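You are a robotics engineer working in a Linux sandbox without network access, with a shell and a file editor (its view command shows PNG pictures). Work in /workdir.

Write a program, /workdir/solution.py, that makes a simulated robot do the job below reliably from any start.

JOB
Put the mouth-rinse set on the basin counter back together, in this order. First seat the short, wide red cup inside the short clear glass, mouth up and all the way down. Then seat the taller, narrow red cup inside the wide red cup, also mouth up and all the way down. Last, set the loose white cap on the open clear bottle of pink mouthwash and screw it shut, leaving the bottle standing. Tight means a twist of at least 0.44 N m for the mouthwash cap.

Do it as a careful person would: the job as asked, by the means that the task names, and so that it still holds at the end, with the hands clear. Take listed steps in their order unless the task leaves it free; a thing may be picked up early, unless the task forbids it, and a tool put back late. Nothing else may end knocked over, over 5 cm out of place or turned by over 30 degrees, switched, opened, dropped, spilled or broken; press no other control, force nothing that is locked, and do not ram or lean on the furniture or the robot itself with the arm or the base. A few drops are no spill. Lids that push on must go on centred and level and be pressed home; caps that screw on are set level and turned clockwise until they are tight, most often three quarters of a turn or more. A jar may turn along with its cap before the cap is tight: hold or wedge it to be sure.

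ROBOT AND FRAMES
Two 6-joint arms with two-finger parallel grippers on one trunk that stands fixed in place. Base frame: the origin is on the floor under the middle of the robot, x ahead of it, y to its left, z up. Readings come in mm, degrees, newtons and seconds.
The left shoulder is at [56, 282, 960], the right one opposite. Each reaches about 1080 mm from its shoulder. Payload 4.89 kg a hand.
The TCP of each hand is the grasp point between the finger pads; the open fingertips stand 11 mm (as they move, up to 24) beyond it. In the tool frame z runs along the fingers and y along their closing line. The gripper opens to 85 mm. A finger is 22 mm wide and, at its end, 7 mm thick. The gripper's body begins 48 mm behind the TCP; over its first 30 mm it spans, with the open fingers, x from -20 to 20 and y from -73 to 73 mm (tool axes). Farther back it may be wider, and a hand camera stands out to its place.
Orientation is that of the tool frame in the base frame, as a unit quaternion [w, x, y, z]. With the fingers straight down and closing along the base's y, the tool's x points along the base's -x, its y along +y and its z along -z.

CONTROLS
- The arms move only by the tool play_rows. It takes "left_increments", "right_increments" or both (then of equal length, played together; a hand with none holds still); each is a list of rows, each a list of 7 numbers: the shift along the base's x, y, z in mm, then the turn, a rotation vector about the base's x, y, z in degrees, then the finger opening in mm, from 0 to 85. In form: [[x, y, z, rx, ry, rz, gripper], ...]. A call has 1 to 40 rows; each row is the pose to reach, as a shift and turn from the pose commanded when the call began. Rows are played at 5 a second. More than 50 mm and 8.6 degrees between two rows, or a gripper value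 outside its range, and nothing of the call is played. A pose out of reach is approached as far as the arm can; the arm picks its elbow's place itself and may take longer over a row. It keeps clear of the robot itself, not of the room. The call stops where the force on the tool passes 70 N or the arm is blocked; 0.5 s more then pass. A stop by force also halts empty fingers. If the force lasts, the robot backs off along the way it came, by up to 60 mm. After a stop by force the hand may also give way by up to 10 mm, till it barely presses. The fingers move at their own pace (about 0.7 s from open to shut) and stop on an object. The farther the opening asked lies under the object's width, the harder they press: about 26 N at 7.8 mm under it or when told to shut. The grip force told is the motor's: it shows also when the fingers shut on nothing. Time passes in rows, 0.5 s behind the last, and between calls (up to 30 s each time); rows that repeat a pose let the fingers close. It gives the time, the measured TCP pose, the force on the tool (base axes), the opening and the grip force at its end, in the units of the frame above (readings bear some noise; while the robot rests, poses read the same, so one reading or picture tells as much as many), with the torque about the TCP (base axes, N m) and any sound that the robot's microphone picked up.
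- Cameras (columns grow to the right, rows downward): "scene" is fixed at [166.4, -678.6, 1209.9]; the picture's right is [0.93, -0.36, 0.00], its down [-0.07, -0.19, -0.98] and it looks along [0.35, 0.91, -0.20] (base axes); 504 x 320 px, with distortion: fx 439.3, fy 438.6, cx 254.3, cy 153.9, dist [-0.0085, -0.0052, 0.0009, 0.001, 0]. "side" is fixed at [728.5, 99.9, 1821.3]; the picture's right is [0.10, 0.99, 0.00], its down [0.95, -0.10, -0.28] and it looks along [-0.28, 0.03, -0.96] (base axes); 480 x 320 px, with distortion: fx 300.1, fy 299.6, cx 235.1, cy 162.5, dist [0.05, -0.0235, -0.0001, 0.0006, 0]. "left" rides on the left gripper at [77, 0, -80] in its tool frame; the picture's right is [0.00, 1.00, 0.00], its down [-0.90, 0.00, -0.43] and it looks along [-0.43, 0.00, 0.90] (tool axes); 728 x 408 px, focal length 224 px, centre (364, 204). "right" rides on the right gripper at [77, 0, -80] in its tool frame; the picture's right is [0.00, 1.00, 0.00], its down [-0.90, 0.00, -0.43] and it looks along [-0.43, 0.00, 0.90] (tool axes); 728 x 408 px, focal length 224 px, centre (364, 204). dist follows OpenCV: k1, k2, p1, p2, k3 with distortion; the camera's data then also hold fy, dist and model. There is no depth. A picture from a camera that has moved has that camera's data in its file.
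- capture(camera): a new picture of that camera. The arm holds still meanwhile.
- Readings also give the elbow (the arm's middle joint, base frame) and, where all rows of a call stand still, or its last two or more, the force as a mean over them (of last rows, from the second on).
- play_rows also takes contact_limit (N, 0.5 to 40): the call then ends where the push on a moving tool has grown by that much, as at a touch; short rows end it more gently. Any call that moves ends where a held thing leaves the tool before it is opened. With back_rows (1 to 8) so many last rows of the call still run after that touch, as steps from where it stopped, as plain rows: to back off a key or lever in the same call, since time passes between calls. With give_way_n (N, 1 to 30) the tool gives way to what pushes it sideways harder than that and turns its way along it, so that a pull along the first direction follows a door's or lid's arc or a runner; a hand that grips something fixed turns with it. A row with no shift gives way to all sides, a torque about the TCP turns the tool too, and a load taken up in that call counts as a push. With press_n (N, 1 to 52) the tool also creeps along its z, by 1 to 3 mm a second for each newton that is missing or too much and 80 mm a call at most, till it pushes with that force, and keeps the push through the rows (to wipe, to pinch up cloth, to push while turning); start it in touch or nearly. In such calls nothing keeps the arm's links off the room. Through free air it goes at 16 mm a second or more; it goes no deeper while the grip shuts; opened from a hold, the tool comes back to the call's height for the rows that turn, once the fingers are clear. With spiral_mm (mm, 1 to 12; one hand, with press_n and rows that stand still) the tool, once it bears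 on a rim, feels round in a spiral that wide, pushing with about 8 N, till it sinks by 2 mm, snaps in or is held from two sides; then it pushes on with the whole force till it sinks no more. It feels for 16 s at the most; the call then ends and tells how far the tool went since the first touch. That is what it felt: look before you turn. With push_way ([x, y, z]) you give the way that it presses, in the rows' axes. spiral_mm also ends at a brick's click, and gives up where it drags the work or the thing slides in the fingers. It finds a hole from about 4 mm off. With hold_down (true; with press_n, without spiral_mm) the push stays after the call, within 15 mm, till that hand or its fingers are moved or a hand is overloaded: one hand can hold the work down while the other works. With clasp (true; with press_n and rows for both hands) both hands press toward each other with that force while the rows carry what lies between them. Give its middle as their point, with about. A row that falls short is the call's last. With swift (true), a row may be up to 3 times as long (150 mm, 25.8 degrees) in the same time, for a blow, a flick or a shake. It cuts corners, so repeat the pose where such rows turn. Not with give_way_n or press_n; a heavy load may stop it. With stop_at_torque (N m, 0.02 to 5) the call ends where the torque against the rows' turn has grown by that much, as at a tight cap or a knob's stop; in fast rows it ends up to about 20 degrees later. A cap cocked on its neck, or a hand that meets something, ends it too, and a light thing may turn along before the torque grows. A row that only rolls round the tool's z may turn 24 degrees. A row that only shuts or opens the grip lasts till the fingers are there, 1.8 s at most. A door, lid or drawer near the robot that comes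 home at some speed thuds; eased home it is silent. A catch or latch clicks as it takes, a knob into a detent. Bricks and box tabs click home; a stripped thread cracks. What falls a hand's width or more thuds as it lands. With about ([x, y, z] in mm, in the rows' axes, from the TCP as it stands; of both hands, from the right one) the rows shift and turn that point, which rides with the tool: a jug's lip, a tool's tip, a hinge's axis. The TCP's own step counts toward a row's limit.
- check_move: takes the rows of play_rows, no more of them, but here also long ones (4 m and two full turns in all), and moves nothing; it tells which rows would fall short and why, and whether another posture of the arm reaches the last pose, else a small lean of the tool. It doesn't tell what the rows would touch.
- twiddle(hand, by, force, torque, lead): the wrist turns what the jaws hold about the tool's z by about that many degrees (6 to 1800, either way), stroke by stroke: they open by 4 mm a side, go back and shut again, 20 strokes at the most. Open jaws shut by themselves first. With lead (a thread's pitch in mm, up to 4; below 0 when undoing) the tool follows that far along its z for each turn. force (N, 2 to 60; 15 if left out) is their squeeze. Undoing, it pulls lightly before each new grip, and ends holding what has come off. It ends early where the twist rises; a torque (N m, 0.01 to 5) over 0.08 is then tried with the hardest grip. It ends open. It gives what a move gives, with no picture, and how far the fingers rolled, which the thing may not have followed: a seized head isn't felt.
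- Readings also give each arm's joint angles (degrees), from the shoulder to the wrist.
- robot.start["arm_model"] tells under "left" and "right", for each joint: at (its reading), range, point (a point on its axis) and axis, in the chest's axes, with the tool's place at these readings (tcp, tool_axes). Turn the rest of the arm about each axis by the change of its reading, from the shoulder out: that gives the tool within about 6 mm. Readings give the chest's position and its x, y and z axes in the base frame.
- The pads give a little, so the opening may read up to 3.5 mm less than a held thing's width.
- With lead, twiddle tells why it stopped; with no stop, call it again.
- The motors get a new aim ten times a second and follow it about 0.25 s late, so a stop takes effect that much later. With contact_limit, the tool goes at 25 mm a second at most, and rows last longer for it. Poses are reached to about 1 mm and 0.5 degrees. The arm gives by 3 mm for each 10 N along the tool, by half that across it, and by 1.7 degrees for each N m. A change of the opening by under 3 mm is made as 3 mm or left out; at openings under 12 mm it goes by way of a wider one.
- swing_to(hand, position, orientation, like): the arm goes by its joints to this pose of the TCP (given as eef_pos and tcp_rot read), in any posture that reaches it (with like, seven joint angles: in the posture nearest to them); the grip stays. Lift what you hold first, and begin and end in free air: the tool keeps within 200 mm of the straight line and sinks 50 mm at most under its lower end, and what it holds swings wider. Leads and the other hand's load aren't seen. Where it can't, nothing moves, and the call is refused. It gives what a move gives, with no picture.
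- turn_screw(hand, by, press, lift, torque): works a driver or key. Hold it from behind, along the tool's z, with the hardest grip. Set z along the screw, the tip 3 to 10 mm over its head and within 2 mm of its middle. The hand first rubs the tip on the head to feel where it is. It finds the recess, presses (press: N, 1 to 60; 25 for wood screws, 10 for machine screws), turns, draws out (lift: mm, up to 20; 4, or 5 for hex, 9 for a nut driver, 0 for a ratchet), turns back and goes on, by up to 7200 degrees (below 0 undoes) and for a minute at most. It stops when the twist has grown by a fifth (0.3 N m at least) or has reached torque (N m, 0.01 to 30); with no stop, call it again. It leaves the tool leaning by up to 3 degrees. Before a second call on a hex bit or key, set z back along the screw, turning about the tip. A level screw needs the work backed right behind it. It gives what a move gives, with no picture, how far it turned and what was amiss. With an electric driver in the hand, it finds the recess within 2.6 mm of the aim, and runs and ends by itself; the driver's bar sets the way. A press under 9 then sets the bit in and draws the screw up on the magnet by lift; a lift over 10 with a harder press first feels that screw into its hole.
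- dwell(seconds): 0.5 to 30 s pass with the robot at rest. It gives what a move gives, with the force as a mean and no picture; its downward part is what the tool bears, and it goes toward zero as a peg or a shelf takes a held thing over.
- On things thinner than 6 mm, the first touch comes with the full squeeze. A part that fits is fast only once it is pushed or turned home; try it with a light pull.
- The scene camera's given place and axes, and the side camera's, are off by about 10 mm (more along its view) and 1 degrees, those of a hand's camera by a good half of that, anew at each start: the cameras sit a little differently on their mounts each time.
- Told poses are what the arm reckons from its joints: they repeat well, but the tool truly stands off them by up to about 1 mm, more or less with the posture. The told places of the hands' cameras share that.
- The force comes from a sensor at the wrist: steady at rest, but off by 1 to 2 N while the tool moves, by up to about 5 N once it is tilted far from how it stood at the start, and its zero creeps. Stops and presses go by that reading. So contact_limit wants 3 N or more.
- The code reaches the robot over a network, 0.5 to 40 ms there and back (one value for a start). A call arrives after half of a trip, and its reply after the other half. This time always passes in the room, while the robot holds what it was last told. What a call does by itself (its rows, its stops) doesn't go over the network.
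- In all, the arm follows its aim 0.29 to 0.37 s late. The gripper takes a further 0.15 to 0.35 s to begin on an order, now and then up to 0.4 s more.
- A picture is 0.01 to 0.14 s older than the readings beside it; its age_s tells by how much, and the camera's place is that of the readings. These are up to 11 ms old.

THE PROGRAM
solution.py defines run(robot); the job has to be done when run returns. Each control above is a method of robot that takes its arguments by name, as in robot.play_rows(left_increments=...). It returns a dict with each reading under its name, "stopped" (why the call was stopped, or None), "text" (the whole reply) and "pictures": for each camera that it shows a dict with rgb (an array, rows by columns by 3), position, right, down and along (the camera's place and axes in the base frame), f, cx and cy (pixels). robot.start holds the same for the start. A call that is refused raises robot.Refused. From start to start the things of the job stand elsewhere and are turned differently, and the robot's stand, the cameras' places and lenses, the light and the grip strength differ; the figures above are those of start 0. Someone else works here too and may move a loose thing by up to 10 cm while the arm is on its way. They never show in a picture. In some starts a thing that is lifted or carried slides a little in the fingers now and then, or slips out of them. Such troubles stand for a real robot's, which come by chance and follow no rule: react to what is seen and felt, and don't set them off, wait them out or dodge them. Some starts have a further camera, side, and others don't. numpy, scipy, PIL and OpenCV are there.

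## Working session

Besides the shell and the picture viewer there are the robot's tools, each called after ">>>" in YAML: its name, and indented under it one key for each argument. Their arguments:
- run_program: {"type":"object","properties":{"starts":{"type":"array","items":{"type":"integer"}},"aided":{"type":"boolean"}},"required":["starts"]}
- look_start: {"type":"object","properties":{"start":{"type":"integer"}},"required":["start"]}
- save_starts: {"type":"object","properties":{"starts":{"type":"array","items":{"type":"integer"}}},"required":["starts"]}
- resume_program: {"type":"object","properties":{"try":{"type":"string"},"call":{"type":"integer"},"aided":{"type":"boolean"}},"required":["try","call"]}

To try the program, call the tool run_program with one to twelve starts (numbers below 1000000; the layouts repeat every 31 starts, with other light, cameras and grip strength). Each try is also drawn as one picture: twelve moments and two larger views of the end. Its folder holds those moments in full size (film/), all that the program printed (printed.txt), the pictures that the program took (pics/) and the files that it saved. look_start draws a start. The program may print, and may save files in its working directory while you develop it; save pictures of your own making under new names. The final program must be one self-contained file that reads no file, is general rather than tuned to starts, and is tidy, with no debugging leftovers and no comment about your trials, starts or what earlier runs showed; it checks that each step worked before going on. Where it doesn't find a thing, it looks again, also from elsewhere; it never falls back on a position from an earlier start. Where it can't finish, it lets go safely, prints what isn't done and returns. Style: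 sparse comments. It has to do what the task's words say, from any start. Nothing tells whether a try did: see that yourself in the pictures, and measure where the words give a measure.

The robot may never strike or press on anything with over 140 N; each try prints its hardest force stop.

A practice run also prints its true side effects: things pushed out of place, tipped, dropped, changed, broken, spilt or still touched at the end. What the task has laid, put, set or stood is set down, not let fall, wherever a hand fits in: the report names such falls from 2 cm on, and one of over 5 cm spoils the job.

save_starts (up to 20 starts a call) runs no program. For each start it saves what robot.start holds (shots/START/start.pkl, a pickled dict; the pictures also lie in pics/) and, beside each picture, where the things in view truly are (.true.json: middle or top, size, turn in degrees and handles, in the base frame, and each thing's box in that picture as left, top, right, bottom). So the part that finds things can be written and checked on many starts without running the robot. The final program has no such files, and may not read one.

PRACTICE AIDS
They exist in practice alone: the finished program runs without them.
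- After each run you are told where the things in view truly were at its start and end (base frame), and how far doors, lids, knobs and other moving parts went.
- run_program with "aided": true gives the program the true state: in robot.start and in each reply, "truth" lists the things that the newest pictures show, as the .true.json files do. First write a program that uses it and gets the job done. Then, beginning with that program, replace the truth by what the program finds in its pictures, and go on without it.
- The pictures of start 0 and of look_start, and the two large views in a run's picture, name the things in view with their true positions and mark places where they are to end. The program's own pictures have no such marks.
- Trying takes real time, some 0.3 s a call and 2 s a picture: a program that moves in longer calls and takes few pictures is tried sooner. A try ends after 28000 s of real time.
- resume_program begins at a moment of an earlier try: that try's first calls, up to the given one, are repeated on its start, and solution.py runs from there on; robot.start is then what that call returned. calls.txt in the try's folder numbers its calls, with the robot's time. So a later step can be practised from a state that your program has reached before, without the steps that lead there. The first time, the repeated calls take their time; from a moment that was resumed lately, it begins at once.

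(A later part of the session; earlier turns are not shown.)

```bash
cd /workdir && cat build.sh && wc -l see.py act.py && cat see.py
```

```text
#!/bin/sh
cat see.py act.py > final.py
if [ "$1" = final ]; then cp final.py solution.py; else cat final.py dev.py $1 > solution.py; fi
python3 -m py_compile solution.py
  308 see.py
  719 act.py
 1027 total
import contextlib
import itertools

import cv2
import numpy as np
from scipy.ndimage import maximum_filter
from scipy.optimize import least_squares
from scipy.spatial.transform import Rotation

UP = np.array([0.0, 0.0, 1.0])
RNG = np.random.default_rng(0)


def unit(v):
    return v / (np.linalg.norm(v, axis=-1, keepdims=True) + 1e-9)


def spin(vector):
    return Rotation.from_rotvec(vector, degrees=True).as_matrix()


def turn_onto(a, b):
    return Rotation.align_vectors([b], [a])[0].as_matrix()


def angle(a, b):
    return float(np.degrees(np.arccos(np.clip(unit(a) @ unit(b), -1, 1))))


def grid(*ranges):
    return np.stack(np.meshgrid(*ranges, indexing='ij'), -1).astype(float)


def tip_length(opening):
    return np.sqrt(57.1 ** 2 - (opening / 2 - 4.9) ** 2) - 32


class View:
    """A hand camera's picture with its colour channels and the mask of the gripper."""

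    def __init__(self, picture, tcp, tool, opening, mount):
        self.rgb, self.f = picture['rgb'], picture['f']
        self.middle = np.array([picture['cx'], picture['cy']]) - 0.5
        self.told_origin = np.array(picture['position'], float)
        self.told_axes = np.array([picture['right'], picture['down'], picture['along']], float).T
        self.correct(mount)
        self.cache = {}
        self.clear = np.ones(self.rgb.shape[:2], np.float32)
        half, tip = opening / 2, tip_length(opening)
        parts = [([-20, 24], [(-38, -50), (38, -50), (-45, -72), (45, -72)])]
        for s in (-1, 1):
            finger = [(half - 1, tip + 1), (half + 9, tip + 1), (half - 1, tip - 40), (half + 15, tip - 40)]
            links = [(half + 2, tip - 40), (half + 30, tip - 50), (half / 2 + 50, -72), (5, -72)]
            parts += [([-12, 12], [(s * y, z) for y, z in finger]), ([-19, 19], [(s * y, z) for y, z in links])]
        for xs, corners in parts:
            uv = self.project(tcp + np.array([(x, y, z) for x in xs for y, z in corners]) @ tool.T)
            cv2.fillConvexPoly(self.clear, cv2.convexHull(np.int32(uv.clip(-2000, 3000))), 0)

    def correct(self, mount):
        self.origin = self.told_origin + self.told_axes @ mount[:3]
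        self.axes = self.told_axes @ spin(mount[3:])

    def ride_with(self, tcp, tool):
        """From now on, places are meant in the tool's frame."""
        self.origin, self.axes = (self.origin - tcp) @ tool, tool.T @ self.axes

    def hide(self, shape, pose):
        points, normals, _ = shape.contour((self.origin - pose.centre) @ pose.rot)
        cv2.fillConvexPoly(self.clear, cv2.convexHull(np.int32(self.project(pose.centre + (points + 3 * normals) @ pose.rot.T))), 0)

    def project(self, points):
        q = (points - self.origin) @ self.axes
        return q[..., :2] / np.maximum(q[..., 2:], 1) * self.f + self.middle

    def scale(self, point):
        return self.f / max((point - self.origin) @ self.axes[:, 2], 30)

    def channel(self, name, blur):
        if (name, blur) not in self.cache:
            logs = np.log(cv2.GaussianBlur(np.float32(self.rgb), (0, 0), 0.6) + 12)
            r, g, b = cv2.split(logs - np.median(logs[logs[..., 1] > np.median(logs[..., 1])], 0))
            image = {'light': (r + g + b) / 3,
                     'red light': r,
                     'red': (r - g + np.minimum(2 * (b - g) + 0.3, 0) * (r - g < 0.6)).clip(0.1, 1),
                     'deep red': (r - g).clip(0.1, 2),
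                     'warm': r - b,
                     'pink': ((r + b) / 2 - g).clip(-0.1, 0.2),
                     'white': (b - r + 0.04).clip(0, 0.2) * (2.5 * (g + 1.3)).clip(0, 1)}[name]
            self.cache[name, blur] = cv2.GaussianBlur(image, (0, 0), blur)
        return self.cache[name, blur]

    @staticmethod
    def sample(image, uv):
        return cv2.remap(image, np.float32(uv), None, cv2.INTER_LINEAR)

    def step(self, name, uv, outward, gap):
        image = self.channel(name, gap / 2)
        return self.sample(image, uv - outward * gap) - self.sample(image, uv + outward * gap)


class Pose:
    def __init__(self, centre, rot=np.eye(3), score=0.0):
        self.centre, self.rot, self.score = np.array(centre, float), rot, score

    @property
    def axis(self):
        return self.rot[:, 2]

    @property
    def tilt(self):
        return angle(self.axis, UP)


class Shape:
    """A solid of revolution, given by (height, radius) pairs; depth flattens it along its own x."""
    AROUND = np.array([(np.cos(a), np.sin(a), 0) for a in np.arange(32) * np.pi / 16])
    colour, contrast, creases, enough = None, 1.0, False, 0.5

    def __init__(self, name, profile, depth=1.0, lowest=0):
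        self.name, self.profile = name, profile
        self.z, self.r = np.array(profile, float).T
        self.height, self.radius = self.z[-1], self.r.max()
        self.z -= self.height / 2
        self.stretch, self.lowest = np.array([depth, 1, 1]), self.z[0] + lowest

    def contains(self, points):
        return np.hypot(points[..., 0], points[..., 1]) < np.interp(points[..., 2], self.z, self.r, 0, 0)

    def contour(self, eye):
        """Points of the edges seen from eye, their outward directions, and which lie on the outline."""
        eye = eye / self.stretch
        bearing, away = np.arctan2(eye[1], eye[0]), np.hypot(eye[0], eye[1]) + 1e-6
        slopes = np.diff(self.r) / np.diff(self.z)
        faces = [-UP] + [unit(self.AROUND - slope * UP) for slope in slopes] + [UP]
        convex = np.r_[True, np.diff(slopes) < 0, True]
        points, normals, outline = [], [], []
        for i, (z, r) in enumerate(zip(self.z, self.r)):
            ring = r * self.AROUND + z * UP
            below, above = (((eye - ring) * face).sum(1) > 0 for face in faces[i:i + 2])
            keep = (below ^ above) | (below & above & self.creases & convex[i])
            across = unit(np.cross(np.cross(UP, self.AROUND), eye - ring))
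            side = np.where(below ^ above, (across * (faces[i] + faces[i + 1])).sum(1), (across * self.AROUND).sum(1))
            points += [ring[keep]]
            normals += [(across * np.sign(side)[:, None])[keep]]
            outline += [(below ^ above)[keep]]
        for i, slope in enumerate(slopes):
            cosine = (self.r[i] + slope * (eye[2] - self.z[i])) / away
            count = int((self.z[i + 1] - self.z[i]) * away / np.linalg.norm(eye) / 4)
            if abs(cosine) < 1 and count:
                rise = (np.arange(count)[:, None] + 0.5) / count * (self.z[i + 1] - self.z[i])
                for a in bearing + np.arccos(cosine) * np.array([-1, 1]):
                    out = np.array([np.cos(a), np.sin(a), 0])
                    points += [(self.r[i] + slope * rise) * out + (self.z[i] + rise) * UP]
                    normals += [np.tile(unit(out - slope * UP), (count, 1))]
                    outline += [np.ones(count, bool)]
        points, normals, outline = (np.concatenate(a) for a in (points, normals, outline))
        sight = unit(eye - points)[:, None] * np.arange(-60, 61, 4)[:, None]
        outline &= ~self.contains((points + normals)[:, None] + sight).any(1)
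        visible = ~self.contains(points[:, None] + sight[:, 17:]).any(1)
        keep = (outline | visible & self.creases) & (points[:, 2] >= self.lowest)
        return points[keep] * self.stretch, normals[keep] / self.stretch, outline[keep]

    def evidence(self, view, uv, outward, outline, gap, scale):
        return np.tanh(view.step(self.colour, uv, outward, gap) / self.contrast)

    def rate(self, views, pose, shifts, turns, gap):
        """How well the pictures show this shape at each of many poses near one pose, from 0 to 1."""
        total, seen, possible = 0, 0, 0
        for view in views:
            points, normals, outline = self.contour((view.origin - pose.centre) @ pose.rot)
            points = points @ pose.rot.T
            outward = unit(view.project(pose.centre + points + normals @ pose.rot.T * 0.1) - view.project(pose.centre + points))
            uv = view.project((pose.centre + shifts)[:, None] + points @ turns.swapaxes(-1, -2))
            clear = view.sample(view.clear, uv)
            total += (self.evidence(view, uv, outward, outline, gap, view.scale(pose.centre)) * clear).sum(1)
            seen += clear.sum(1)
            possible = max(possible, len(points))
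        return total / np.maximum(seen, 0.5 * possible)

    def score(self, views, pose):
        return float(self.rate(views, pose, np.zeros((1, 3)), np.eye(3), 1.5)[0])

    def refine(self, views, pose, shift, turn=(0, 0, 0), gaps=(3, 3, 2, 2, 1, 1, 1, 1)):
        """Random search about a pose; shift and turn give the spread along and about the base axes."""
        spread = np.diag(np.r_[shift, turn].astype(float))
        for gap in gaps:
            steps = RNG.standard_normal((160, 6)) @ spread
            steps[0] = 0
            best = steps[np.argsort(-self.rate(views, pose, steps[:, :3], spin(steps[:, 3:]), gap))[:12]]
            mean = best.mean(0)
            pose = Pose(pose.centre + mean[:3], spin(mean[3:]) @ pose.rot)
            spread = 0.45 * spread + 0.55 * np.diag(best.std(0)) + 0.2 * np.diag(abs(mean))
        pose.score = self.score(views, pose)
        return pose

    def search(self, views, poses, reach, pace, shift, turn=(0, 0, 0)):
        """Tries each pose over a grid of shifts, then refines the best ones."""
        shifts = grid(*[np.arange(-r, r + 1, pace) for r in reach]).reshape(-1, 3)
        starts = []
        for pose in poses:
            scores = self.rate(views, pose, shifts, np.eye(3), 3)
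            starts.append(Pose(pose.centre + shifts[scores.argmax()], pose.rot, scores.max()))
        starts.sort(key=lambda start: -start.score)
        return max((self.refine(views, start, shift, turn) for start in starts[:6]), key=lambda pose: pose.score)

    def orient(self, views, near):
        """The pose of a thing near a place, whichever way up it is."""
        poses = [Pose(near, spin(UP * 360 * k / count) @ spin([0, tilt, 0]))
                 for tilt, count in ((0, 1), (35, 8), (68, 12), (99, 14), (135, 10), (180, 1)) for k in range(count)]
        return self.search(views, poses, (12, 12, 12), 4, (3, 3, 3), (10, 10, 10))

    def rest_on(self, views, near, level):
        """The pose of a thing that stands, lies or is upside down on a flat top."""
        lying = 90 + np.degrees(np.arctan2(self.r[0] - self.r[-1], self.height)) * (1.7 if self.creases else 1)
        ways = [(0, 0, self.height / 2), (0, 180, self.height / 2)] + [(yaw, lying, self.r[:2].mean()) for yaw in range(0, 360, 20)]
        poses = [Pose([near[0], near[1], level + z], spin(UP * yaw) @ spin([0, tilt, 0])) for yaw, tilt, z in ways]
        return self.search(views, poses, (18, 18, 0), 3, (2, 2, 0), (0, 0, 8))

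    def blobs(self, views, places):
        """How much each place of a grid looks like a patch of this shape's colour in all pictures."""
        total, seen = 0, 0
        for view in views:
            uv = view.project(places).reshape(len(places), -1, 2)
            size = round(0.6 * self.radius * view.scale(places.mean((0, 1, 2))))
            patch = view.channel(self.colour, size / 2 + 1) - view.channel(self.colour, 2 * size + 2)
            clear = view.sample(view.clear, uv)
            total += np.tanh(view.sample(patch, uv) / self.contrast) * clear
            seen += clear
        return (total / np.maximum(seen, 0.6 * len(views))).reshape(places.shape[:3])

    def guesses(self, views, places, count):
        votes = self.blobs(views, places)
        peaks = np.argwhere((votes == maximum_filter(votes, (9, 9, 5))) & (votes > 0.05))
        return [places[tuple(p)] for p in sorted(peaks, key=lambda p: -votes[tuple(p)])[:count]]


class Cup(Shape):
    colour, contrast, enough = 'red', 0.25, 0.53

    def filled(self, view, pose):
        """The share of the outline's inside that is red."""
        points = self.contour((view.origin - pose.centre) @ pose.rot)[0] @ pose.rot.T
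        uv = view.project(pose.centre + np.array([0.5, 0.8])[:, None, None] * points)
        return np.average(view.sample(view.channel('red', 1), uv) > 0.2, weights=view.sample(view.clear, uv) + 1e-6)


class Bottle(Shape):
    colour, contrast, enough = 'pink', 0.06, 0.36


class Cap(Shape):
    colour, contrast, creases, enough = 'white', 0.06, True, 0.31

    def evidence(self, view, uv, outward, outline, gap, scale):
        white = np.tanh(view.step('white', uv, outward, gap) / self.contrast)
        light = np.tanh(abs(view.step('light', uv, outward, gap)) / 0.25)
        inside = view.sample(view.channel('white', 1.5), 0.7 * uv + 0.3 * uv.mean(1, keepdims=True))
        around = 1.6 * uv - 0.6 * uv.mean(1, keepdims=True)
        counter = (view.sample(view.channel('white', 1.5), around) < 0.08) & (view.sample(view.channel('light', 1.5), around) > -0.8)
        return np.where(outline, (white + light) / 2, light) * (0.2 + inside / 0.1).clip(0, 1) * (0.4 + 0.6 * counter.mean(1, keepdims=True))


class ShadedCap(Shape):
    creases, enough = True, 0.55

    def evidence(self, view, uv, outward, outline, gap, scale):
        edge = np.hypot(view.step('light', uv, outward, gap) / 0.3, view.step('warm', uv, outward, gap) / 0.1)
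        return np.tanh(edge * np.where(outline, 1, 2.5))


class Rim(Shape):
    colour, contrast, enough = 'deep red', 0.35, 0.38

    def contour(self, eye):
        return self.r[-1] * self.AROUND + self.z[-1] * UP, self.AROUND, np.ones(len(self.AROUND), bool)


class Top(Rim):
    enough = 0.5

    def evidence(self, view, uv, outward, outline, gap, scale):
        return np.tanh(np.maximum(view.step('white', uv, outward, gap) / 0.06, view.step('light', uv, outward, gap) / 0.3))


class Glass(Rim):
    """The rim shows as a dark line, or as a bright one before a dark ground; in red light the cups hardly show."""
    enough = 0.45

    def evidence(self, view, uv, outward, outline, gap, scale):
        image = view.channel('red light', round(max(gap / 2, 0.8 * scale), 1))
        reach = outward * (gap + 1 + 2 * scale)
        inside, rim, outside = (view.sample(image, uv + side * reach) for side in (-1, 0, 1))
        dark, bright = np.minimum(inside, outside) - rim, (rim - np.maximum(inside, outside)) * (outside < -0.5)
        return np.tanh(np.maximum(dark, bright).clip(0) / 0.08)

    def blobs(self, views, places):
        pose = Pose(places.mean((0, 1, 2)))
        return np.array([self.rate(views, pose, row.reshape(-1, 3) - pose.centre, np.eye(3), 2) for row in places]).reshape(places.shape[:3])


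WIDE = Cup('wide cup', [(0, 21.7), (49.5, 26.4)])
TALL = Cup('tall cup', [(0, 13.6), (67.5, 21.4)])
GLASS = Glass('glass', [(0, 32), (64.5, 34)])
CAP = Cap('cap', [(0, 20.6), (19, 20.6), (20, 18.8), (39.5, 17)])
BOTTLE = Bottle('bottle', [(0, 33.5), (15, 37.5), (128, 38), (150, 33), (172, 23.7), (183.5, 16), (196.5, 16.7)], depth=45 / 78)
NECK = Bottle('neck', BOTTLE.profile, depth=45 / 78, lowest=150)
CAP_TOP, CAP_IN_HAND = Top('cap', CAP.profile), ShadedCap('cap', CAP.profile)
RIMS = {cup: Rim(cup.name, cup.profile) for cup in (WIDE, TALL)}
```

```bash
cd /workdir && sed -n 1,370p act.py
```

```text
def calibrate(views):
    """The camera's offset on its mount, from features that several pictures share."""
    features = []
    for view in views:
        grey = cv2.createCLAHE(2.0, (6, 4)).apply(cv2.cvtColor(view.rgb, cv2.COLOR_RGB2GRAY))
        points, codes = cv2.SIFT_create(1500, contrastThreshold=0.02).detectAndCompute(grey, np.uint8(view.clear))
        rays = np.c_[(np.array([p.pt for p in points]) - view.middle) / view.f, np.ones(len(points))]
        features.append((rays, np.sqrt(codes / codes.sum(1, keepdims=True))))
    pairs = [(i, j, features[i][0][a.queryIdx], features[j][0][a.trainIdx])
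             for i, j in itertools.combinations(range(len(views)), 2)
             for a, b in cv2.BFMatcher().knnMatch(features[i][1], features[j][1], 2) if a.distance < 0.8 * b.distance]
    first, second, ray_a, ray_b = map(np.array, zip(*pairs))

    def misses(mount):
        for view in views:
            view.correct(mount)
        origins, axes = np.array([v.origin for v in views]), np.array([v.axes for v in views])
        a, b = np.einsum('nij,nj->ni', axes[first], ray_a), np.einsum('nij,nj->ni', axes[second], ray_b)
        base = origins[second] - origins[first]
        lines = [np.einsum('nji,nj->ni', axes[k], np.cross(base, ray))[:, :2] for k, ray in ((first, b), (second, a))]
        return views[0].f * (a * np.cross(base, b)).sum(1) / (np.linalg.norm(np.hstack(lines), axis=1) + 1e-9)

    mount = np.zeros(6)
    likely = abs(misses(mount)) < 10
    for scale in (3, 1, 0.5):
        mount = least_squares(lambda m: np.r_[misses(m)[likely], m[:3] / 15, m[3:] / 1.5], mount, loss='cauchy', f_scale=scale).x
    misses(mount)
    return mount


DOWN = np.diag([-1.0, 1.0, -1.0])
AHEAD = np.array([1.0, 0.0, 0.0])
CAMERA, CAMERA_AXIS = np.array([77, 0, -80]), np.array([-0.43, 0, 0.9])
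# Balls (x, y, z, radius) in the tool frame: the gripper's body, its camera, and the box opposite the camera.
HAND_BALLS = [(0, 0, -88, 38), (0, 0, -135, 42), (85, 0, -108, 30), (-44, 0, -114, 28)]
PARKED, RESTING = np.array([290, 420, 1310]), np.array([440, -150, 1120])
LEVEL_WRIST = np.array([-8, -12, 0, 113, 11, -74, 0])
# Shift ahead, yaw, pitch and distance of each view of a sweep.
SWEEP = [(0, 0, 0, 400), (-20, 40, 25, 350), (0, 85, 5, 390), (60, 40, -20, 430),
         (10, 0, 25, 370), (60, -40, -20, 430), (0, -85, 5, 390), (-60, -40, 25, 350)]
SWEEP_CENTRES = np.array([(560, -10, 820), (540, 150, 820), (550, -150, 820)])
THINGS = (WIDE, TALL, CAP, GLASS, BOTTLE)
STANDING, IN_HAND = {CAP: CAP_TOP}, {CAP: CAP_IN_HAND}
# The opening that holds a cup from inside, and how high its foot stands once it is nested.
SPREAD, FLOOR = {WIDE: 31, TALL: 19}, {WIDE: 5, TALL: 9}
CAP_ON_THREAD, LEAD = 207, 3
TIGHT, TIGHT_ENOUGH = 0.58, 0.48


class Unfinished(Exception):
    pass


class Mishap(Exception):
    pass


def facing(yaw, pitch=0):
    """The tool pointing down; a negative pitch leans the wrist toward the camera's side."""
    return spin(UP * yaw) @ spin([0, pitch, 0]) @ DOWN


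def heading(v):
    return float(np.degrees(np.arctan2(v[1], v[0])))


def apart(a, b):
    return float(np.linalg.norm((a - b)[:2]))


def surest(poses):
    return max(poses, key=lambda pose: pose.score, default=Pose(np.zeros(3)))


class Hand:
    def __init__(self, robot, readings, side):
        self.robot, self.readings, self.side = robot, readings, side
        self.model = robot.start['arm_model'][side]
        self.grip, self.mount = 85.0, np.zeros(6)
        self.load, self.inner = None, None

    def read(self, name):
        return np.array(self.readings[f'{self.side}_{name}'], float)

    @property
    def pos(self):
        return self.read('eef_pos')

    @property
    def rot(self):
        return Rotation.from_quat(np.roll(self.read('tcp_rot'), -1)).as_matrix()

    @property
    def opening(self):
        return float(self.read('opening'))

    def forward(self, joints):
        rot, shift, points = np.eye(3), np.array(self.readings['chest position'], float), []
        turns = spin(np.array(self.model['axis']) * (joints - np.array(self.model['at']))[:, None])
        for point, turn in zip(np.array(self.model['point']), turns):
            points.append(rot @ point + shift)
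            shift, rot = rot @ (point - turn @ point) + shift, rot @ turn
        return rot @ self.model['tcp'] + shift, rot @ np.array(self.model['tool_axes']).T, np.array(points)

    def bearing(self, pos):
        return heading(pos - np.array(self.model['point'][0]))

    def wrist(self, pos, rot):
        """Points along the forearm and wrist at a pose, or None if it is out of easy reach."""
        def miss(joints):
            there, turned, _ = self.forward(joints)
            return np.r_[there - pos, 200 * Rotation.from_matrix(turned @ rot.T).as_rotvec(), joints[2]]

        swing = self.bearing(pos) - 10
        roll = (swing - heading(rot[:, 1]) + 270) % 360 - 180
        fit = least_squares(miss, [swing, 25, 0, 80, 105, 90, roll], method='lm', max_nfev=160)
        if fit.cost > 0.5 or not 14 < fit.x[3] < 155 or not 20 < fit.x[5] < 160 or abs(fit.x[6]) > 165:
            return None
        points = self.forward(fit.x)[2]
        return np.array([0.7 * points[4] + 0.3 * points[3], 1.3 * points[4] - 0.3 * points[5], points[4], points[5], points[6]])

    def play(self, rows, **options):
        rows = [[*map(float, row), float(self.grip)] for row in rows]
        self.readings.update(self.robot.play_rows(**{f'{self.side}_increments': rows}, **options))
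        stopped = self.readings['stopped']
        if self.load and stopped and 'left the tool' in stopped:
            self.load = None
            raise Mishap('the thing in the hand slipped out')
        return stopped

    def move(self, pos, rot=None, step=40, rest=1, **options):
        turn = Rotation.from_matrix((self.rot if rot is None else rot) @ self.rot.T).as_rotvec(degrees=True)
        whole = np.r_[pos - self.pos, turn]
        count = int(np.clip(max(np.linalg.norm(whole[:3]) / step, np.linalg.norm(turn) / 8) + 1, 1, 38))
        return self.play([whole * min(k / count, 1) for k in range(1, count + rest + 1)], **options)

    def go(self, pos, rot=None, step=40, rest=1):
        if self.move(pos, rot, step, rest) and self.move(pos, rot, step, rest, contact_limit=8):
            raise Mishap('the way is blocked')
        if np.linalg.norm(self.pos - pos) > 20:
            raise Mishap('the arm falls short')

    def turn_to(self, pos, rot, rest):
        """Takes a wide turn by way of the middle of the wrist's range."""
        if angle(self.rot[:, 1], rot[:, 1]) > 100:
            self.go((self.pos + pos) / 2, facing(self.bearing(pos) - 10), rest=0)
        self.go(pos, rot, rest=rest)

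    def feel(self, pos, step=3):
        """Moves slowly toward a place; true if it touched something on the way."""
        return bool(self.move(pos, step=step, contact_limit=4))

    def fingers(self, opening):
        self.grip = opening
        self.play([np.zeros(6)] * 4)

    def twist(self, degrees, rate, **options):
        count = int(np.ceil(degrees / rate))
        return self.play([np.r_[0, 0, 0, -UP * degrees * k / count] for k in range(1, count + 1)], **options)

    def swing(self, joints):
        """Changes the wrist's posture in legs short enough for swing_to."""
        start = self.read('joint angles')
        for part in (0.25, 0.5, 0.75, 1):
            like = start + (joints - start) * part
            pos, rot, _ = self.forward(like)
            self.readings.update(self.robot.swing_to(hand=self.side, position=pos.tolist(), like=like.tolist(),
                                                     orientation=np.roll(Rotation.from_matrix(rot).as_quat(), 1).tolist()))

    def take(self, shape, pose):
        self.load, self.inner = shape, Pose((pose.centre - self.pos) @ self.rot, self.rot.T @ pose.rot)

    def carried(self):
        return Pose(self.pos + self.rot @ self.inner.centre, self.rot @ self.inner.rot)

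    def release(self):
        from_inside = self.grip == SPREAD.get(self.load)
        self.load = None
        self.fingers(0 if from_inside else min(85, self.opening + 21))

    def look(self):
        picture = self.robot.capture(camera=self.side)['pictures'][self.side]
        return View(picture, self.pos, self.rot, self.opening, self.mount)


class Job:
    def __init__(self, robot):
        readings = dict(robot.start)
        self.left, self.right = Hand(robot, readings, 'left'), Hand(robot, readings, 'right')
        self.things, self.spots, self.failed_grasps = {}, [], []
        self.level, self.load_seen, self.parked, self.holding_bottle = None, None, None, False

    def standing(self, shape, place, floor=0):
        return np.array([place[0], place[1], self.level + floor + shape.height / 2])

    # Moving about

    def risk(self, pos, rot, opening, spare=None):
        """How far the hand would intrude on the counter, the known things and the crowded row by the wall."""
        wrist = self.right.wrist(pos, rot)
        if wrist is None:
            return np.inf
        half = opening / 2
        pairs = [(half + 4, 4, 9), (half + 6, -18, 12), (half + 16, -42, 18), (half / 2 + 32, -68, 20)]
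        balls = np.array([(0, s * y, z, r) for y, z, r in pairs for s in (-1, 1)] + HAND_BALLS)
        centres = np.vstack([pos + balls[:, :3] @ rot.T, wrist]) - UP * self.level
        radii = np.r_[balls[:, 3], [46] * len(wrist)]
        gaps, floor = [np.maximum(self.things[BOTTLE].centre[0] + 20 - centres[:, 0], centres[:, 2] - 220) - radii], 0
        if pos[2] < self.level:
            # In the basin, the floor rises all round and the tap reaches in over the way down.
            floor = np.minimum(pos[2] - self.level - 25 + ((centres - pos)[:, :2] ** 2).sum(1) / 400, 0)
            for x, y, z in ((centres - back * rot[:, 2]).T for back in (0, 50, 100)):
                gaps.append(np.max([pos[0] + 25 - x, abs(y - pos[1]) - 50, abs(z - 80) - 30], 0) - radii)
        gaps.append((centres[:, 2] - floor - radii)[6:])
        for shape, pose in self.things.items():
            if shape is not spare:
                slim = shape.radius * shape.stretch[0]
                for side in {slim - shape.radius, shape.radius - slim}:
                    beside = np.linalg.norm((centres - pose.centre - side * pose.rot[:, 1])[:, :2], axis=1) - slim
                    above = centres[:, 2] - (pose.centre[2] + shape.height / 2 - self.level)
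                    gaps.append(np.hypot(beside.clip(0), above.clip(0)) + np.maximum(beside, above).clip(None, 0) - radii)
        return float(((10 - np.concatenate(gaps)).clip(0) ** 2).sum() / 10)

    def safest(self, options, opening, spare):
        """The best of (penalty, position, orientation) options."""
        chosen, least = None, np.inf
        for option in sorted(options, key=lambda o: o[0]):
            if option[0] < least:
                cost = option[0] + self.risk(*option[1:], opening, spare)
                if cost < least:
                    chosen, least = option[1:], cost
        if chosen is None:
            raise Mishap('the place is out of reach')
        return chosen

    def travel(self, pos, rot):
        """Goes above the small things and in front of the tall ones."""
        hand, start = self.right, self.right.pos
        height = self.level + 115 + (hand.load.height - 20 if hand.load else 0)
        if start[2] < height - 10 and (apart(start, pos) > 12 or angle(hand.rot[:, 1], rot[:, 1]) > 20):
            way_out = -hand.rot[:, 2] if hand.rot[2, 2] < -0.7 else UP
            start = start + way_out * (height - start[2]) / way_out[2]
            hand.go(start, rest=0)
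        end = np.r_[pos[:2], max(pos[2], min(height, start[2]))]
        lane = self.things[BOTTLE].centre[0] - 110
        if min(start[2], end[2]) < self.level + 260 and max(start[0], end[0]) > lane and np.linalg.norm(start - end) > 60:
            if start[0] > lane:
                hand.go(np.r_[lane, start[1:]], rest=0)
            hand.turn_to(np.r_[min(end[0], lane), end[1:]], rot, rest=0)
        hand.turn_to(end, rot, rest=2)
        if end[2] > pos[2] + 1:
            hand.go(pos, rot, step=25, rest=2)

    # Finding things

    def sweep(self, centre):
        views = []
        for ahead, yaw, pitch, distance in SWEEP:
            rot = facing(yaw, pitch)
            self.right.move(centre + ahead * AHEAD - rot @ (CAMERA + distance * CAMERA_AXIS), rot, rest=2)
            views.append(self.right.look())
        return views

    def views_of(self, point, distance, angles):
        views = []
        for yaw, pitch in angles:
            rot = facing(yaw, pitch)
            for away in distance + np.arange(0, 220, 20):
                pos = point - rot @ (CAMERA + away * CAMERA_AXIS)
                if pos[2] > self.level + 110 and self.risk(pos, rot, self.right.grip) < 3:
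                    with contextlib.suppress(Mishap):
                        self.travel(pos, rot)
                    views.append(self.right.look())
                    break
        return views or [self.right.look()]

    @staticmethod
    def places(heights, near=None):
        if near is None:
            return grid(np.arange(240, 921, 5), np.arange(-320, 521, 5), heights)
        return grid(near[0] + np.arange(-150, 151, 4), near[1] + np.arange(-150, 151, 4), heights)

    def match(self, shape, views, near=None, fallen=False):
        """The best match for a thing that stands on the counter or, if it may have fallen, lies there or in the basin."""
        heights = self.level + np.array((40, 80, 120) if shape is BOTTLE else (shape.height / 2,))
        if fallen:
            poses = [shape.rest_on(views, guess, self.level) for guess in shape.guesses(views, self.places(heights + 3, near), 3)]
            sunk = [shape.orient(views, guess) for guess in shape.guesses(views, self.places(self.level + np.arange(-140, 1, 10), near), 2)]
            poses += [pose for pose in sunk if -130 < pose.centre[2] - self.level < 8]
        else:
            poses = [STANDING.get(shape, shape).refine(views, Pose(self.standing(shape, guess)), (5, 5, 0), (0, 0, 12 * (shape is BOTTLE)))
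                     for guess in shape.guesses(views, self.places(heights, near), 5)]
        if BOTTLE in self.things and shape is not BOTTLE:
            # What seems to lie well behind the bottle is in the mirror.
            poses = [pose for pose in poses if pose.centre[0] < self.things[BOTTLE].centre[0] + 95]
        others = [pose for other, pose in self.things.items() if other is not shape]
        return surest(pose for pose in poses if all(apart(pose.centre, other.centre) > 25 for other in others))

    def survey(self):
        self.left.go(PARKED, DOWN)
        self.parked, views = self.left.read('joint angles'), []
        for centre in SWEEP_CENTRES:
            views += self.sweep(centre)
            self.right.mount = calibrate(views)
            feet = []
            for cup in (WIDE, TALL):
                guesses = cup.guesses(views, self.places(centre[2] + np.arange(-60, 121, 15)), 3)
                poses = [cup.refine(views, cup.refine(views, Pose(guess), (6, 6, 12)), (2, 2, 3)) for guess in guesses]
                feet += [pose.centre[2] - cup.height / 2 for pose in poses if pose.score > cup.enough + 0.14]
            if feet:
                self.level, self.things = float(np.median(feet)), {}
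                for shape in THINGS:
                    pose = self.match(shape, views)
                    if pose.score > STANDING.get(shape, shape).enough:
                        self.things[shape] = pose
            if len(self.things) == len(THINGS):
                cap, wide, tall = (self.things[shape].centre for shape in (CAP, WIDE, TALL))
                self.spots = [(cap + wide) / 2, cap, wide, tall]
                return
        raise Unfinished('not found: ' + ', '.join(shape.name for shape in THINGS if shape not in self.things))

    def inspect(self, shape, near):
        views = self.views_of(near, 250, [(0, -10), (70, -5), (35, 15), (-45, -5)])
        pose = self.match(shape, views, near, fallen=shape not in (GLASS, BOTTLE))
        if len(views) < 2 or pose.score < shape.enough:
            return False
        self.things[shape] = pose
        return True

    def find(self, shape, last):
        """Looks for a thing near where it was last, then all over the counter."""
        self.right.grip = 85
        for centre in (None, *SWEEP_CENTRES):
            if centre is None:
                views = self.views_of(np.r_[last[:2], self.level], 330, [(0, 0), (60, -5), (-50, -5), (20, 20)])
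            else:
                self.travel(centre + 280 * UP, DOWN)
                views = self.sweep(centre)
            pose = self.match(shape, views, fallen=shape not in (GLASS, BOTTLE))
            if pose.score > 0.7 * shape.enough and self.inspect(shape, pose.centre):
                return
        raise Unfinished(f'the {shape.name} is lost')

    def in_place(self, shape):
        """Looks whether a standing thing is still in its place, and refines that place."""
        view, model = self.right.look(), STANDING.get(shape, shape)
        if self.right.load:
            view.hide(self.right.load, self.right.carried())
        pose = model.search([view], [self.things[shape]], (9, 9, 0), 3, (2, 2, 0))
        if pose.score > model.enough:
            self.things[shape] = pose
        return pose.score > model.enough

    # Handling

    def reach_for(self, shape, above, opening, stances):
        """Brings the open or shut fingers to a standing thing, looking again on the way down."""
        hand = self.right
        hand.grip = opening
        pos = self.things[shape].centre + UP * above
        _, rot = self.safest([(cost, pos, facing(yaw, pitch)) for cost, yaw, pitch in stances], opening, spare=shape)
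        self.travel(pos - 105 * rot[:, 2], rot)
        for distance in (52, 42):
            if not self.in_place(shape):
                raise Mishap(f'the {shape.name} is not where it was')
            pos = self.things[shape].centre + UP * above
            hand.go(pos - distance * rot[:, 2], rot, step=25, rest=2)
        if hand.feel(pos, step=5) and np.linalg.norm(hand.pos - pos) > 4:
```

```bash
cd /workdir && sed -n 370,720p act.py
```

```text
        if hand.feel(pos, step=5) and np.linalg.norm(hand.pos - pos) > 4:
            raise Mishap(f'the fingers met something on the way to the {shape.name}')

    def see_load(self, guess, reach):
        """The load's pose in the tool frame as the camera shows it, and how much better that fits than the guess."""
        hand = self.right
        shape, model, view = hand.load, IN_HAND.get(hand.load, hand.load), hand.look()
        view.ride_with(hand.pos, hand.rot)
        pose = model.search([view], [guess], reach, 2, (1.5, 0.5, 1.5), (0, 3 * (shape is CAP), 0))
        if hand.opening < 25 if shape is CAP else shape.filled(view, guess) < 0.3:
            hand.load = None
            raise Mishap(f'the {shape.name} is not in the hand')
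        if pose.score < 0.8 * model.enough:
            raise Mishap(f'the {shape.name} sits askew in the hand')
        return pose, pose.score - model.score([view], guess)

    def pick_up(self, shape, opening):
        hand = self.right
        hand.fingers(opening)
        hand.take(shape, self.things[shape])
        hand.inner.centre[1] = 0
        self.load_seen, _ = self.see_load(hand.inner, (4, 0, 4))
        hand.go(hand.pos + 40 * UP, step=15, rest=2)

    def follow_load(self):
        """Allows for a slide in the fingers since the last look."""
        hand, before = self.right, self.load_seen
        now, gain = self.see_load(before, (8, 0, 12))
        if gain > 0.07:
            slid = turn_onto(before.axis, now.axis) if angle(before.axis, now.axis) > 4 else np.eye(3)
            hand.inner, self.load_seen = Pose(hand.inner.centre + now.centre - before.centre, slid @ hand.inner.rot), now

    def placing(self, seat, rot):
        """The hand's pose near an orientation that brings its load upright onto a seat."""
        inner = self.right.inner
        rot = turn_onto(rot @ inner.axis, UP) @ rot
        return seat - rot @ inner.centre, rot

    def stand_up(self, shape):
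        """Takes a fallen thing by its sides and sets it on a free spot, turned toward upright."""
        hand, pose = self.right, self.things[shape]
        opening = min(85, 2 * shape.radius + 20)
        tips = np.array([(x, s * (width / 2 + 7), tip_length(width)) for x in (-11, 11) for s in (-1, 1) for width in (opening, opening - 20)])
        options = []
        for lean, side, way in itertools.product((0, 15, 26, 40), heading(pose.axis) + np.arange(0, 360, 45), (-1, 1)):
            along = spin(UP * side) @ spin([0, lean, 0]) @ -UP
            across = way * unit(np.cross(along, pose.axis + 0.02 * spin(UP * side) @ AHEAD))
            rot = np.c_[np.cross(across, along), across, along]
            lift = max(2, -(tips @ rot[2]).min() - shape.radius + 3)
            _, awkward = self.righting(rot.T @ pose.axis)
            failures = sum(np.trace(failed.T @ rot) > 2.95 for failed in self.failed_grasps)
            options.append((awkward + lift ** 2 / 8 + 20 * abs(across[2]) + 100 * failures, pose.centre - lift * along, rot))
        pos, rot = self.safest(options, opening, spare=shape)
        self.failed_grasps.append(rot)
        hand.grip = opening
        self.travel(pos - rot[:, 2] * (self.level + 120 - pos[2]) / -rot[2, 2], rot)
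        if hand.feel(pos, step=5):
            hand.go(hand.pos - 4 * rot[:, 2])
        if np.linalg.norm(hand.pos - pos) > 16:
            raise Mishap(f'the hand met something on the way to the {shape.name}')
        hand.fingers(0 if shape is CAP else shape.r.sum() - 1)
        if hand.opening < 25:
            raise Mishap(f'the fingers missed the {shape.name}')
        hand.take(shape, pose)
        self.failed_grasps.clear()
        self.put_down()
        if not self.inspect(shape, self.things[shape].centre):
            raise Mishap(f'the {shape.name} rolled away')

    @staticmethod
    def righting(axis):
        """The pitch at which to set down a thing with this axis in the tool frame, and how far that is from standing it up."""
        needed = np.degrees(np.arctan2(axis[0], -axis[2]))
        ways = []
        for lacking in (0, 90, -90):
            pitch = np.clip(needed - lacking, -40, 62)
            ways.append((pitch, (needed - lacking - pitch) ** 2 / 20 + 35 * (lacking != 0)))
        return min(ways, key=lambda way: way[1])

    def put_down(self):
        hand = self.right
        shape, (pitch, _) = hand.load, self.righting(hand.inner.axis)
        options = []
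        for rank, spot in enumerate(self.spots):
            crowd = sum(max(0, other.radius + 55 - apart(spot, pose.centre)) for other, pose in self.things.items() if other is not shape)
            for turn in range(-80, 81, 20):
                rot = facing(hand.bearing(spot) + turn, pitch)
                pos = self.standing(shape, spot) - rot @ hand.inner.centre
                if hand.wrist(pos + 120 * UP, rot) is not None:
                    options.append((10 * rank + 3 * crowd + abs(turn) / 10, pos, rot))
        pos, rot = self.safest(options, hand.opening + 20, spare=shape)
        self.travel(pos + 35 * UP, rot)
        hand.feel(pos - 25 * UP, step=2)
        self.things[shape] = hand.carried()
        hand.release()
        hand.go(hand.pos + 100 * UP, step=25)

    def attempt(self, shape, place, placed):
        """Places a loose thing; after a mishap, finds it, stands it up and begins anew."""
        for retry in range(10):
            try:
                if self.right.load:
                    self.put_down()
                if retry:
                    last = self.right.pos
                    if placed(shape):
                        return
                    self.find(shape, last)
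                for _ in range(5):
                    if self.things[shape].tilt < 20 and self.things[shape].centre[2] > self.level + 8:
                        place(shape)
                        if placed(shape):
                            return
                        raise Mishap(f'the {shape.name} does not sit right')
                    self.stand_up(shape)
            except Mishap as mishap:
                print(f'Looking again, since {mishap}.')
        raise Unfinished(f'the {shape.name} could not be put in its place')

    # The cups

    def cup_seat(self, cup):
        return self.standing(cup, self.things[GLASS].centre, FLOOR[cup])

    def look_past_load(self, over, rot):
        """From beside the place over the glass, the camera shows both the glass and the cup in the hand."""
        hand = self.right
        asides = [over + side * 75 * rot[:, 1] for side in (-1, 1)]
        costs = [apart(hand.pos, aside) / 30 + self.risk(aside, rot, hand.grip, spare=hand.load) for aside in asides]
        for k in np.argsort(costs):
            if costs[k] < min(costs) + 15:
                self.travel(asides[k], rot)
                self.follow_load()
                if self.in_place(GLASS):
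                    return
        raise Mishap('the glass is not where it was')

    def nest(self, cup):
        hand = self.right
        stances = [(abs(yaw) / 10 - pitch, yaw, pitch) for yaw in range(-75, 76, 15) for pitch in (0, -8, -15)]
        self.reach_for(cup, cup.height / 2 + 4, 0, stances)
        self.pick_up(cup, SPREAD[cup])
        turned = {yaw: spin(UP * (yaw + 90 - heading(hand.rot[:, 1]))) @ hand.rot for yaw in range(-90, 91, 15)}
        pos, rot = self.safest([(abs(yaw) / 10, *self.placing(self.cup_seat(cup), rot)) for yaw, rot in turned.items()], SPREAD[cup], spare=cup)
        clear = GLASS.height + 10 - FLOOR[cup]
        for _ in range(3):
            self.look_past_load(pos + (clear + 35) * UP, rot)
            pos, rot = self.placing(self.cup_seat(cup), rot)
            hand.go(pos + (clear + 20) * UP, rot, step=25)
            hand.go(pos + clear * UP, rot, step=15)
            hand.feel(pos - 12 * UP, step=2.5)
            if hand.pos[2] < pos[2] + 9:
                self.things[cup] = hand.carried()
                hand.release()
                hand.go(hand.pos - 45 * rot[:, 2], step=10)
                return
            hand.go(pos + (clear + 20) * UP, step=15)
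        raise Mishap(f'the {cup.name} does not go in')

    def seated(self, cup):
        """Looks whether the cup's rim stands within the glass, as low as the floor under it allows."""
        for _ in range(2):
            seat = self.cup_seat(cup)
            views = self.views_of(seat + UP * cup.height / 2, 215, [(0, -15), (65, -10), (-55, -10)])
            glass = GLASS.search(views, [self.things[GLASS]], (9, 9, 0), 3, (2, 2, 0))
            rim = RIMS[cup].search(views, [Pose(seat)], (12, 12, 12), 4, (2, 2, 2))
            if glass.score > 0.8 * GLASS.enough:
                self.things[GLASS] = glass
                break
            self.find(GLASS, seat)
        if rim.score < RIMS[cup].enough or abs(rim.centre[2] - seat[2]) > 5 or apart(rim.centre, glass.centre) > 16:
            return False
        self.things.pop(cup, None)
        return True

    # The cap

    def measure_bottle(self):
        self.right.grip = 70
        for _ in range(3):
            old = self.things[BOTTLE]
            views = self.views_of(old.centre + 65 * UP, 190, [(-60, -8), (-25, -15), (15, -15), (60, -10)])
            body = BOTTLE.search(views, [old], (9, 9, 0), 3, (2, 2, 1), (0, 0, 6))
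            neck = NECK.refine(views, body, (2, 2, 1))
            if len(views) > 1 and max(body.score, neck.score) > BOTTLE.enough:
                self.things[BOTTLE] = neck
                return
            self.find(BOTTLE, old.centre)
        raise Unfinished('the bottle cannot be made out')

    def cap_seat(self):
        return np.r_[self.things[BOTTLE].centre[:2], self.level + CAP_ON_THREAD]

    def cap_stance(self):
        """The yaw and the least lean with which the hand reaches the cap on the bottle through a whole stroke."""
        over = self.cap_seat() + 32 * UP
        yaw = self.right.bearing(over) - 10
        for pitch in (0, -5, -10, -15, -20):
            if all(self.right.wrist(over, facing(yaw + turn, pitch)) is not None for turn in (-45, 45)):
                return yaw, pitch
        raise Unfinished('the bottle is out of reach')

    def set_cap(self, cap):
        hand = self.right
        self.measure_bottle()
        yaw, pitch = self.cap_stance()
        self.reach_for(cap, 7, 66, [(abs(turn - 15) / 10, turn, pitch) for turn in range(-75, 91, 15)])
        self.pick_up(cap, 0)
        pos, rot = self.placing(self.cap_seat(), facing(yaw + 20, pitch))
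        # The way leads round the cups, not over them.
        aside = np.array([pos[0] - 140, max(hand.pos[1], self.things[GLASS].centre[1] + 130), self.level + 135])
        self.travel(aside, rot)
        hand.go(pos + 95 * unit((aside - pos) * [1, 1, 0]) + 34 * UP, rot, rest=2)
        self.follow_load()
        for shift in [np.zeros(3)] * 2 + [spin(UP * way) @ AHEAD * 2.5 for way in (0, 180, 90, 270)]:
            seat = self.cap_seat() + shift
            hand.go(*self.placing(seat + 22 * UP, rot), step=25, rest=2)
            self.follow_load()
            pos, rot = self.placing(seat, rot)
            hand.go(pos + 16 * UP, rot, rest=2)
            hand.feel(pos - 12 * UP, step=1.5)
            if abs(hand.pos[2] - pos[2]) > 3:
                self.follow_load()
            if hand.carried().centre[2] < seat[2] + 5:
                hand.release()
                hand.go(hand.pos + 50 * UP - 25 * spin(UP * yaw) @ AHEAD, facing(yaw, -12), step=15)
                return
            hand.go(hand.pos + 12 * UP, step=5)
        raise Mishap('the cap does not go onto the neck')

    def capped(self, cap=CAP):
        """Looks whether the cap sits level on the neck."""
        seat = self.cap_seat()
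        self.right.grip = 70
        views = self.views_of(seat, 150, [(-45, -10), (0, -15), (55, -10)])
        top = CAP_TOP.search(views, [Pose(seat)], (16, 16, 12), 4, (2, 2, 2))
        pose = cap.refine(views, top, (1, 1, 1), (3, 3, 0))
        if top.score < CAP_TOP.enough or abs(pose.centre[2] - seat[2]) > 12 or pose.tilt > 10:
            return False
        self.things[cap] = pose
        self.things[BOTTLE].centre[:2] = pose.centre[:2]
        return True

    def hold_bottle(self):
        """The left hand takes the bottle across its width, sloping so that it passes over the cups."""
        hand = self.left
        for _ in range(3):
            hand.swing(LEVEL_WRIST)
            bottle = self.things[BOTTLE]
            rot = spin(UP * (heading(bottle.rot[:, 0]) - 5)) @ spin([0, 14, 0]) @ np.array([[0, 0, 1], [0, -1, 0], [1, 0, 0]])
            pos = np.r_[bottle.centre[:2], self.level + 127] + 7 * rot[:, 2]
            hand.grip = 85
            hand.go(pos - 130 * rot[:, 2] + 90 * UP, rot)
            hand.go(pos - 70 * rot[:, 2], rot, step=25, rest=2)
            self.holding_bottle = True
            if not hand.feel(pos, step=5) or np.linalg.norm(hand.pos - pos) < 6:
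                hand.fingers(0)
                if hand.opening > 68:
                    return
            self.free_bottle()
            self.measure_bottle()
        raise Unfinished('the bottle cannot be held')

    def free_bottle(self):
        hand = self.left
        hand.fingers(85)
        hand.go(hand.pos - 110 * hand.rot[:, 2], step=20)
        hand.go(hand.pos + 110 * UP)
        hand.go(*hand.forward(LEVEL_WRIST)[:2])
        self.holding_bottle = False
        hand.swing(self.parked)

    def tighten(self):
        """Turns the cap stroke by stroke, and returns the twist that it took."""
        hand = self.right
        if not self.capped():
            raise Unfinished('the cap is not on the neck')
        yaw, pitch = self.cap_stance()
        pos, rot = self.cap_seat() + 7 * UP, facing(yaw + 45, pitch)
        hand.grip = 60
        hand.go(pos + 45 * UP - 12 * spin(UP * yaw) @ AHEAD, facing(yaw + 45, pitch - 5))
        hand.go(pos + 28 * UP, rot, step=10)
        hand.feel(pos, step=5)
        twist = 0
        for _ in range(8):
            hand.fingers(0)
            if hand.opening < 30 or self.left.opening < 60:
                raise Unfinished('the cap or the bottle is not held')
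            zero = hand.read('torque')[2]
            if hand.twist(90, 4, press_n=5, push_way=[0, 0, -1], stop_at_torque=0.25):
                for _ in range(10):
                    hand.twist(3, 1.5)
                    twist = max(twist, hand.read('torque')[2] - zero)
                    if twist > TIGHT:
                        break
                if twist > TIGHT_ENOUGH:
                    return twist
            hand.fingers(56)
            hand.go(pos, rot, rest=2)
        raise Unfinished('the cap does not get tight')

    def withdraw(self):
        """Sets down what is held and takes both hands away."""
        hand = self.right
        if hand.load:
            self.put_down()
        if self.holding_bottle:
            hand.fingers(62)
            hand.go(hand.pos + 22 * UP, step=10, rest=0)
            hand.go(hand.pos + [-30, -10, 28], step=15, rest=0)
            hand.go(hand.pos + [-130, -130, 60], facing(0))
            self.free_bottle()

    def shut_bottle(self):
        self.attempt(CAP, self.set_cap, self.capped)
        self.hold_bottle()
        twist = self.tighten()
        self.withdraw()
        if not self.capped():
            raise Unfinished('the cap is not on the bottle')
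        print(f'The cap is shut with {twist:.2f} N m.')

    def check_cups(self):
        if not self.seated(TALL):
            raise Unfinished('the cups are no longer seated')

    def rest(self):
        self.withdraw()
        if BOTTLE in self.things:
            self.travel(RESTING, DOWN)


def run(robot):
    job = Job(robot)
    steps = {'find the things': job.survey,
             'seat the wide cup': lambda: job.attempt(WIDE, job.nest, job.seated),
             'seat the tall cup': lambda: job.attempt(TALL, job.nest, job.seated),
             'shut the bottle': job.shut_bottle,
             'check the cups': job.check_cups}
    troubles = (Unfinished, Mishap, robot.Refused)
    try:
        for name in list(steps):
            steps[name]()
            del steps[name]
    except troubles as trouble:
        print(f'Stopped, since {trouble}. Not done: {", ".join(steps)}.')
    try:
        job.rest()
    except troubles as trouble:
        print(f'The hands are not quite clear, since {trouble}.')
```

```bash
cd /workdir && ./build.sh final && cmp final.py solution.py && grep -n "truth\|open(\|pickle\|imwrite" solution.py; python3 -m pyflakes solution.py 2>&1 | head; wc -l solution.py; cp solution.py final_v5.py
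```

```text
python3.13: No module named pyflakes
1027 solution.py
```

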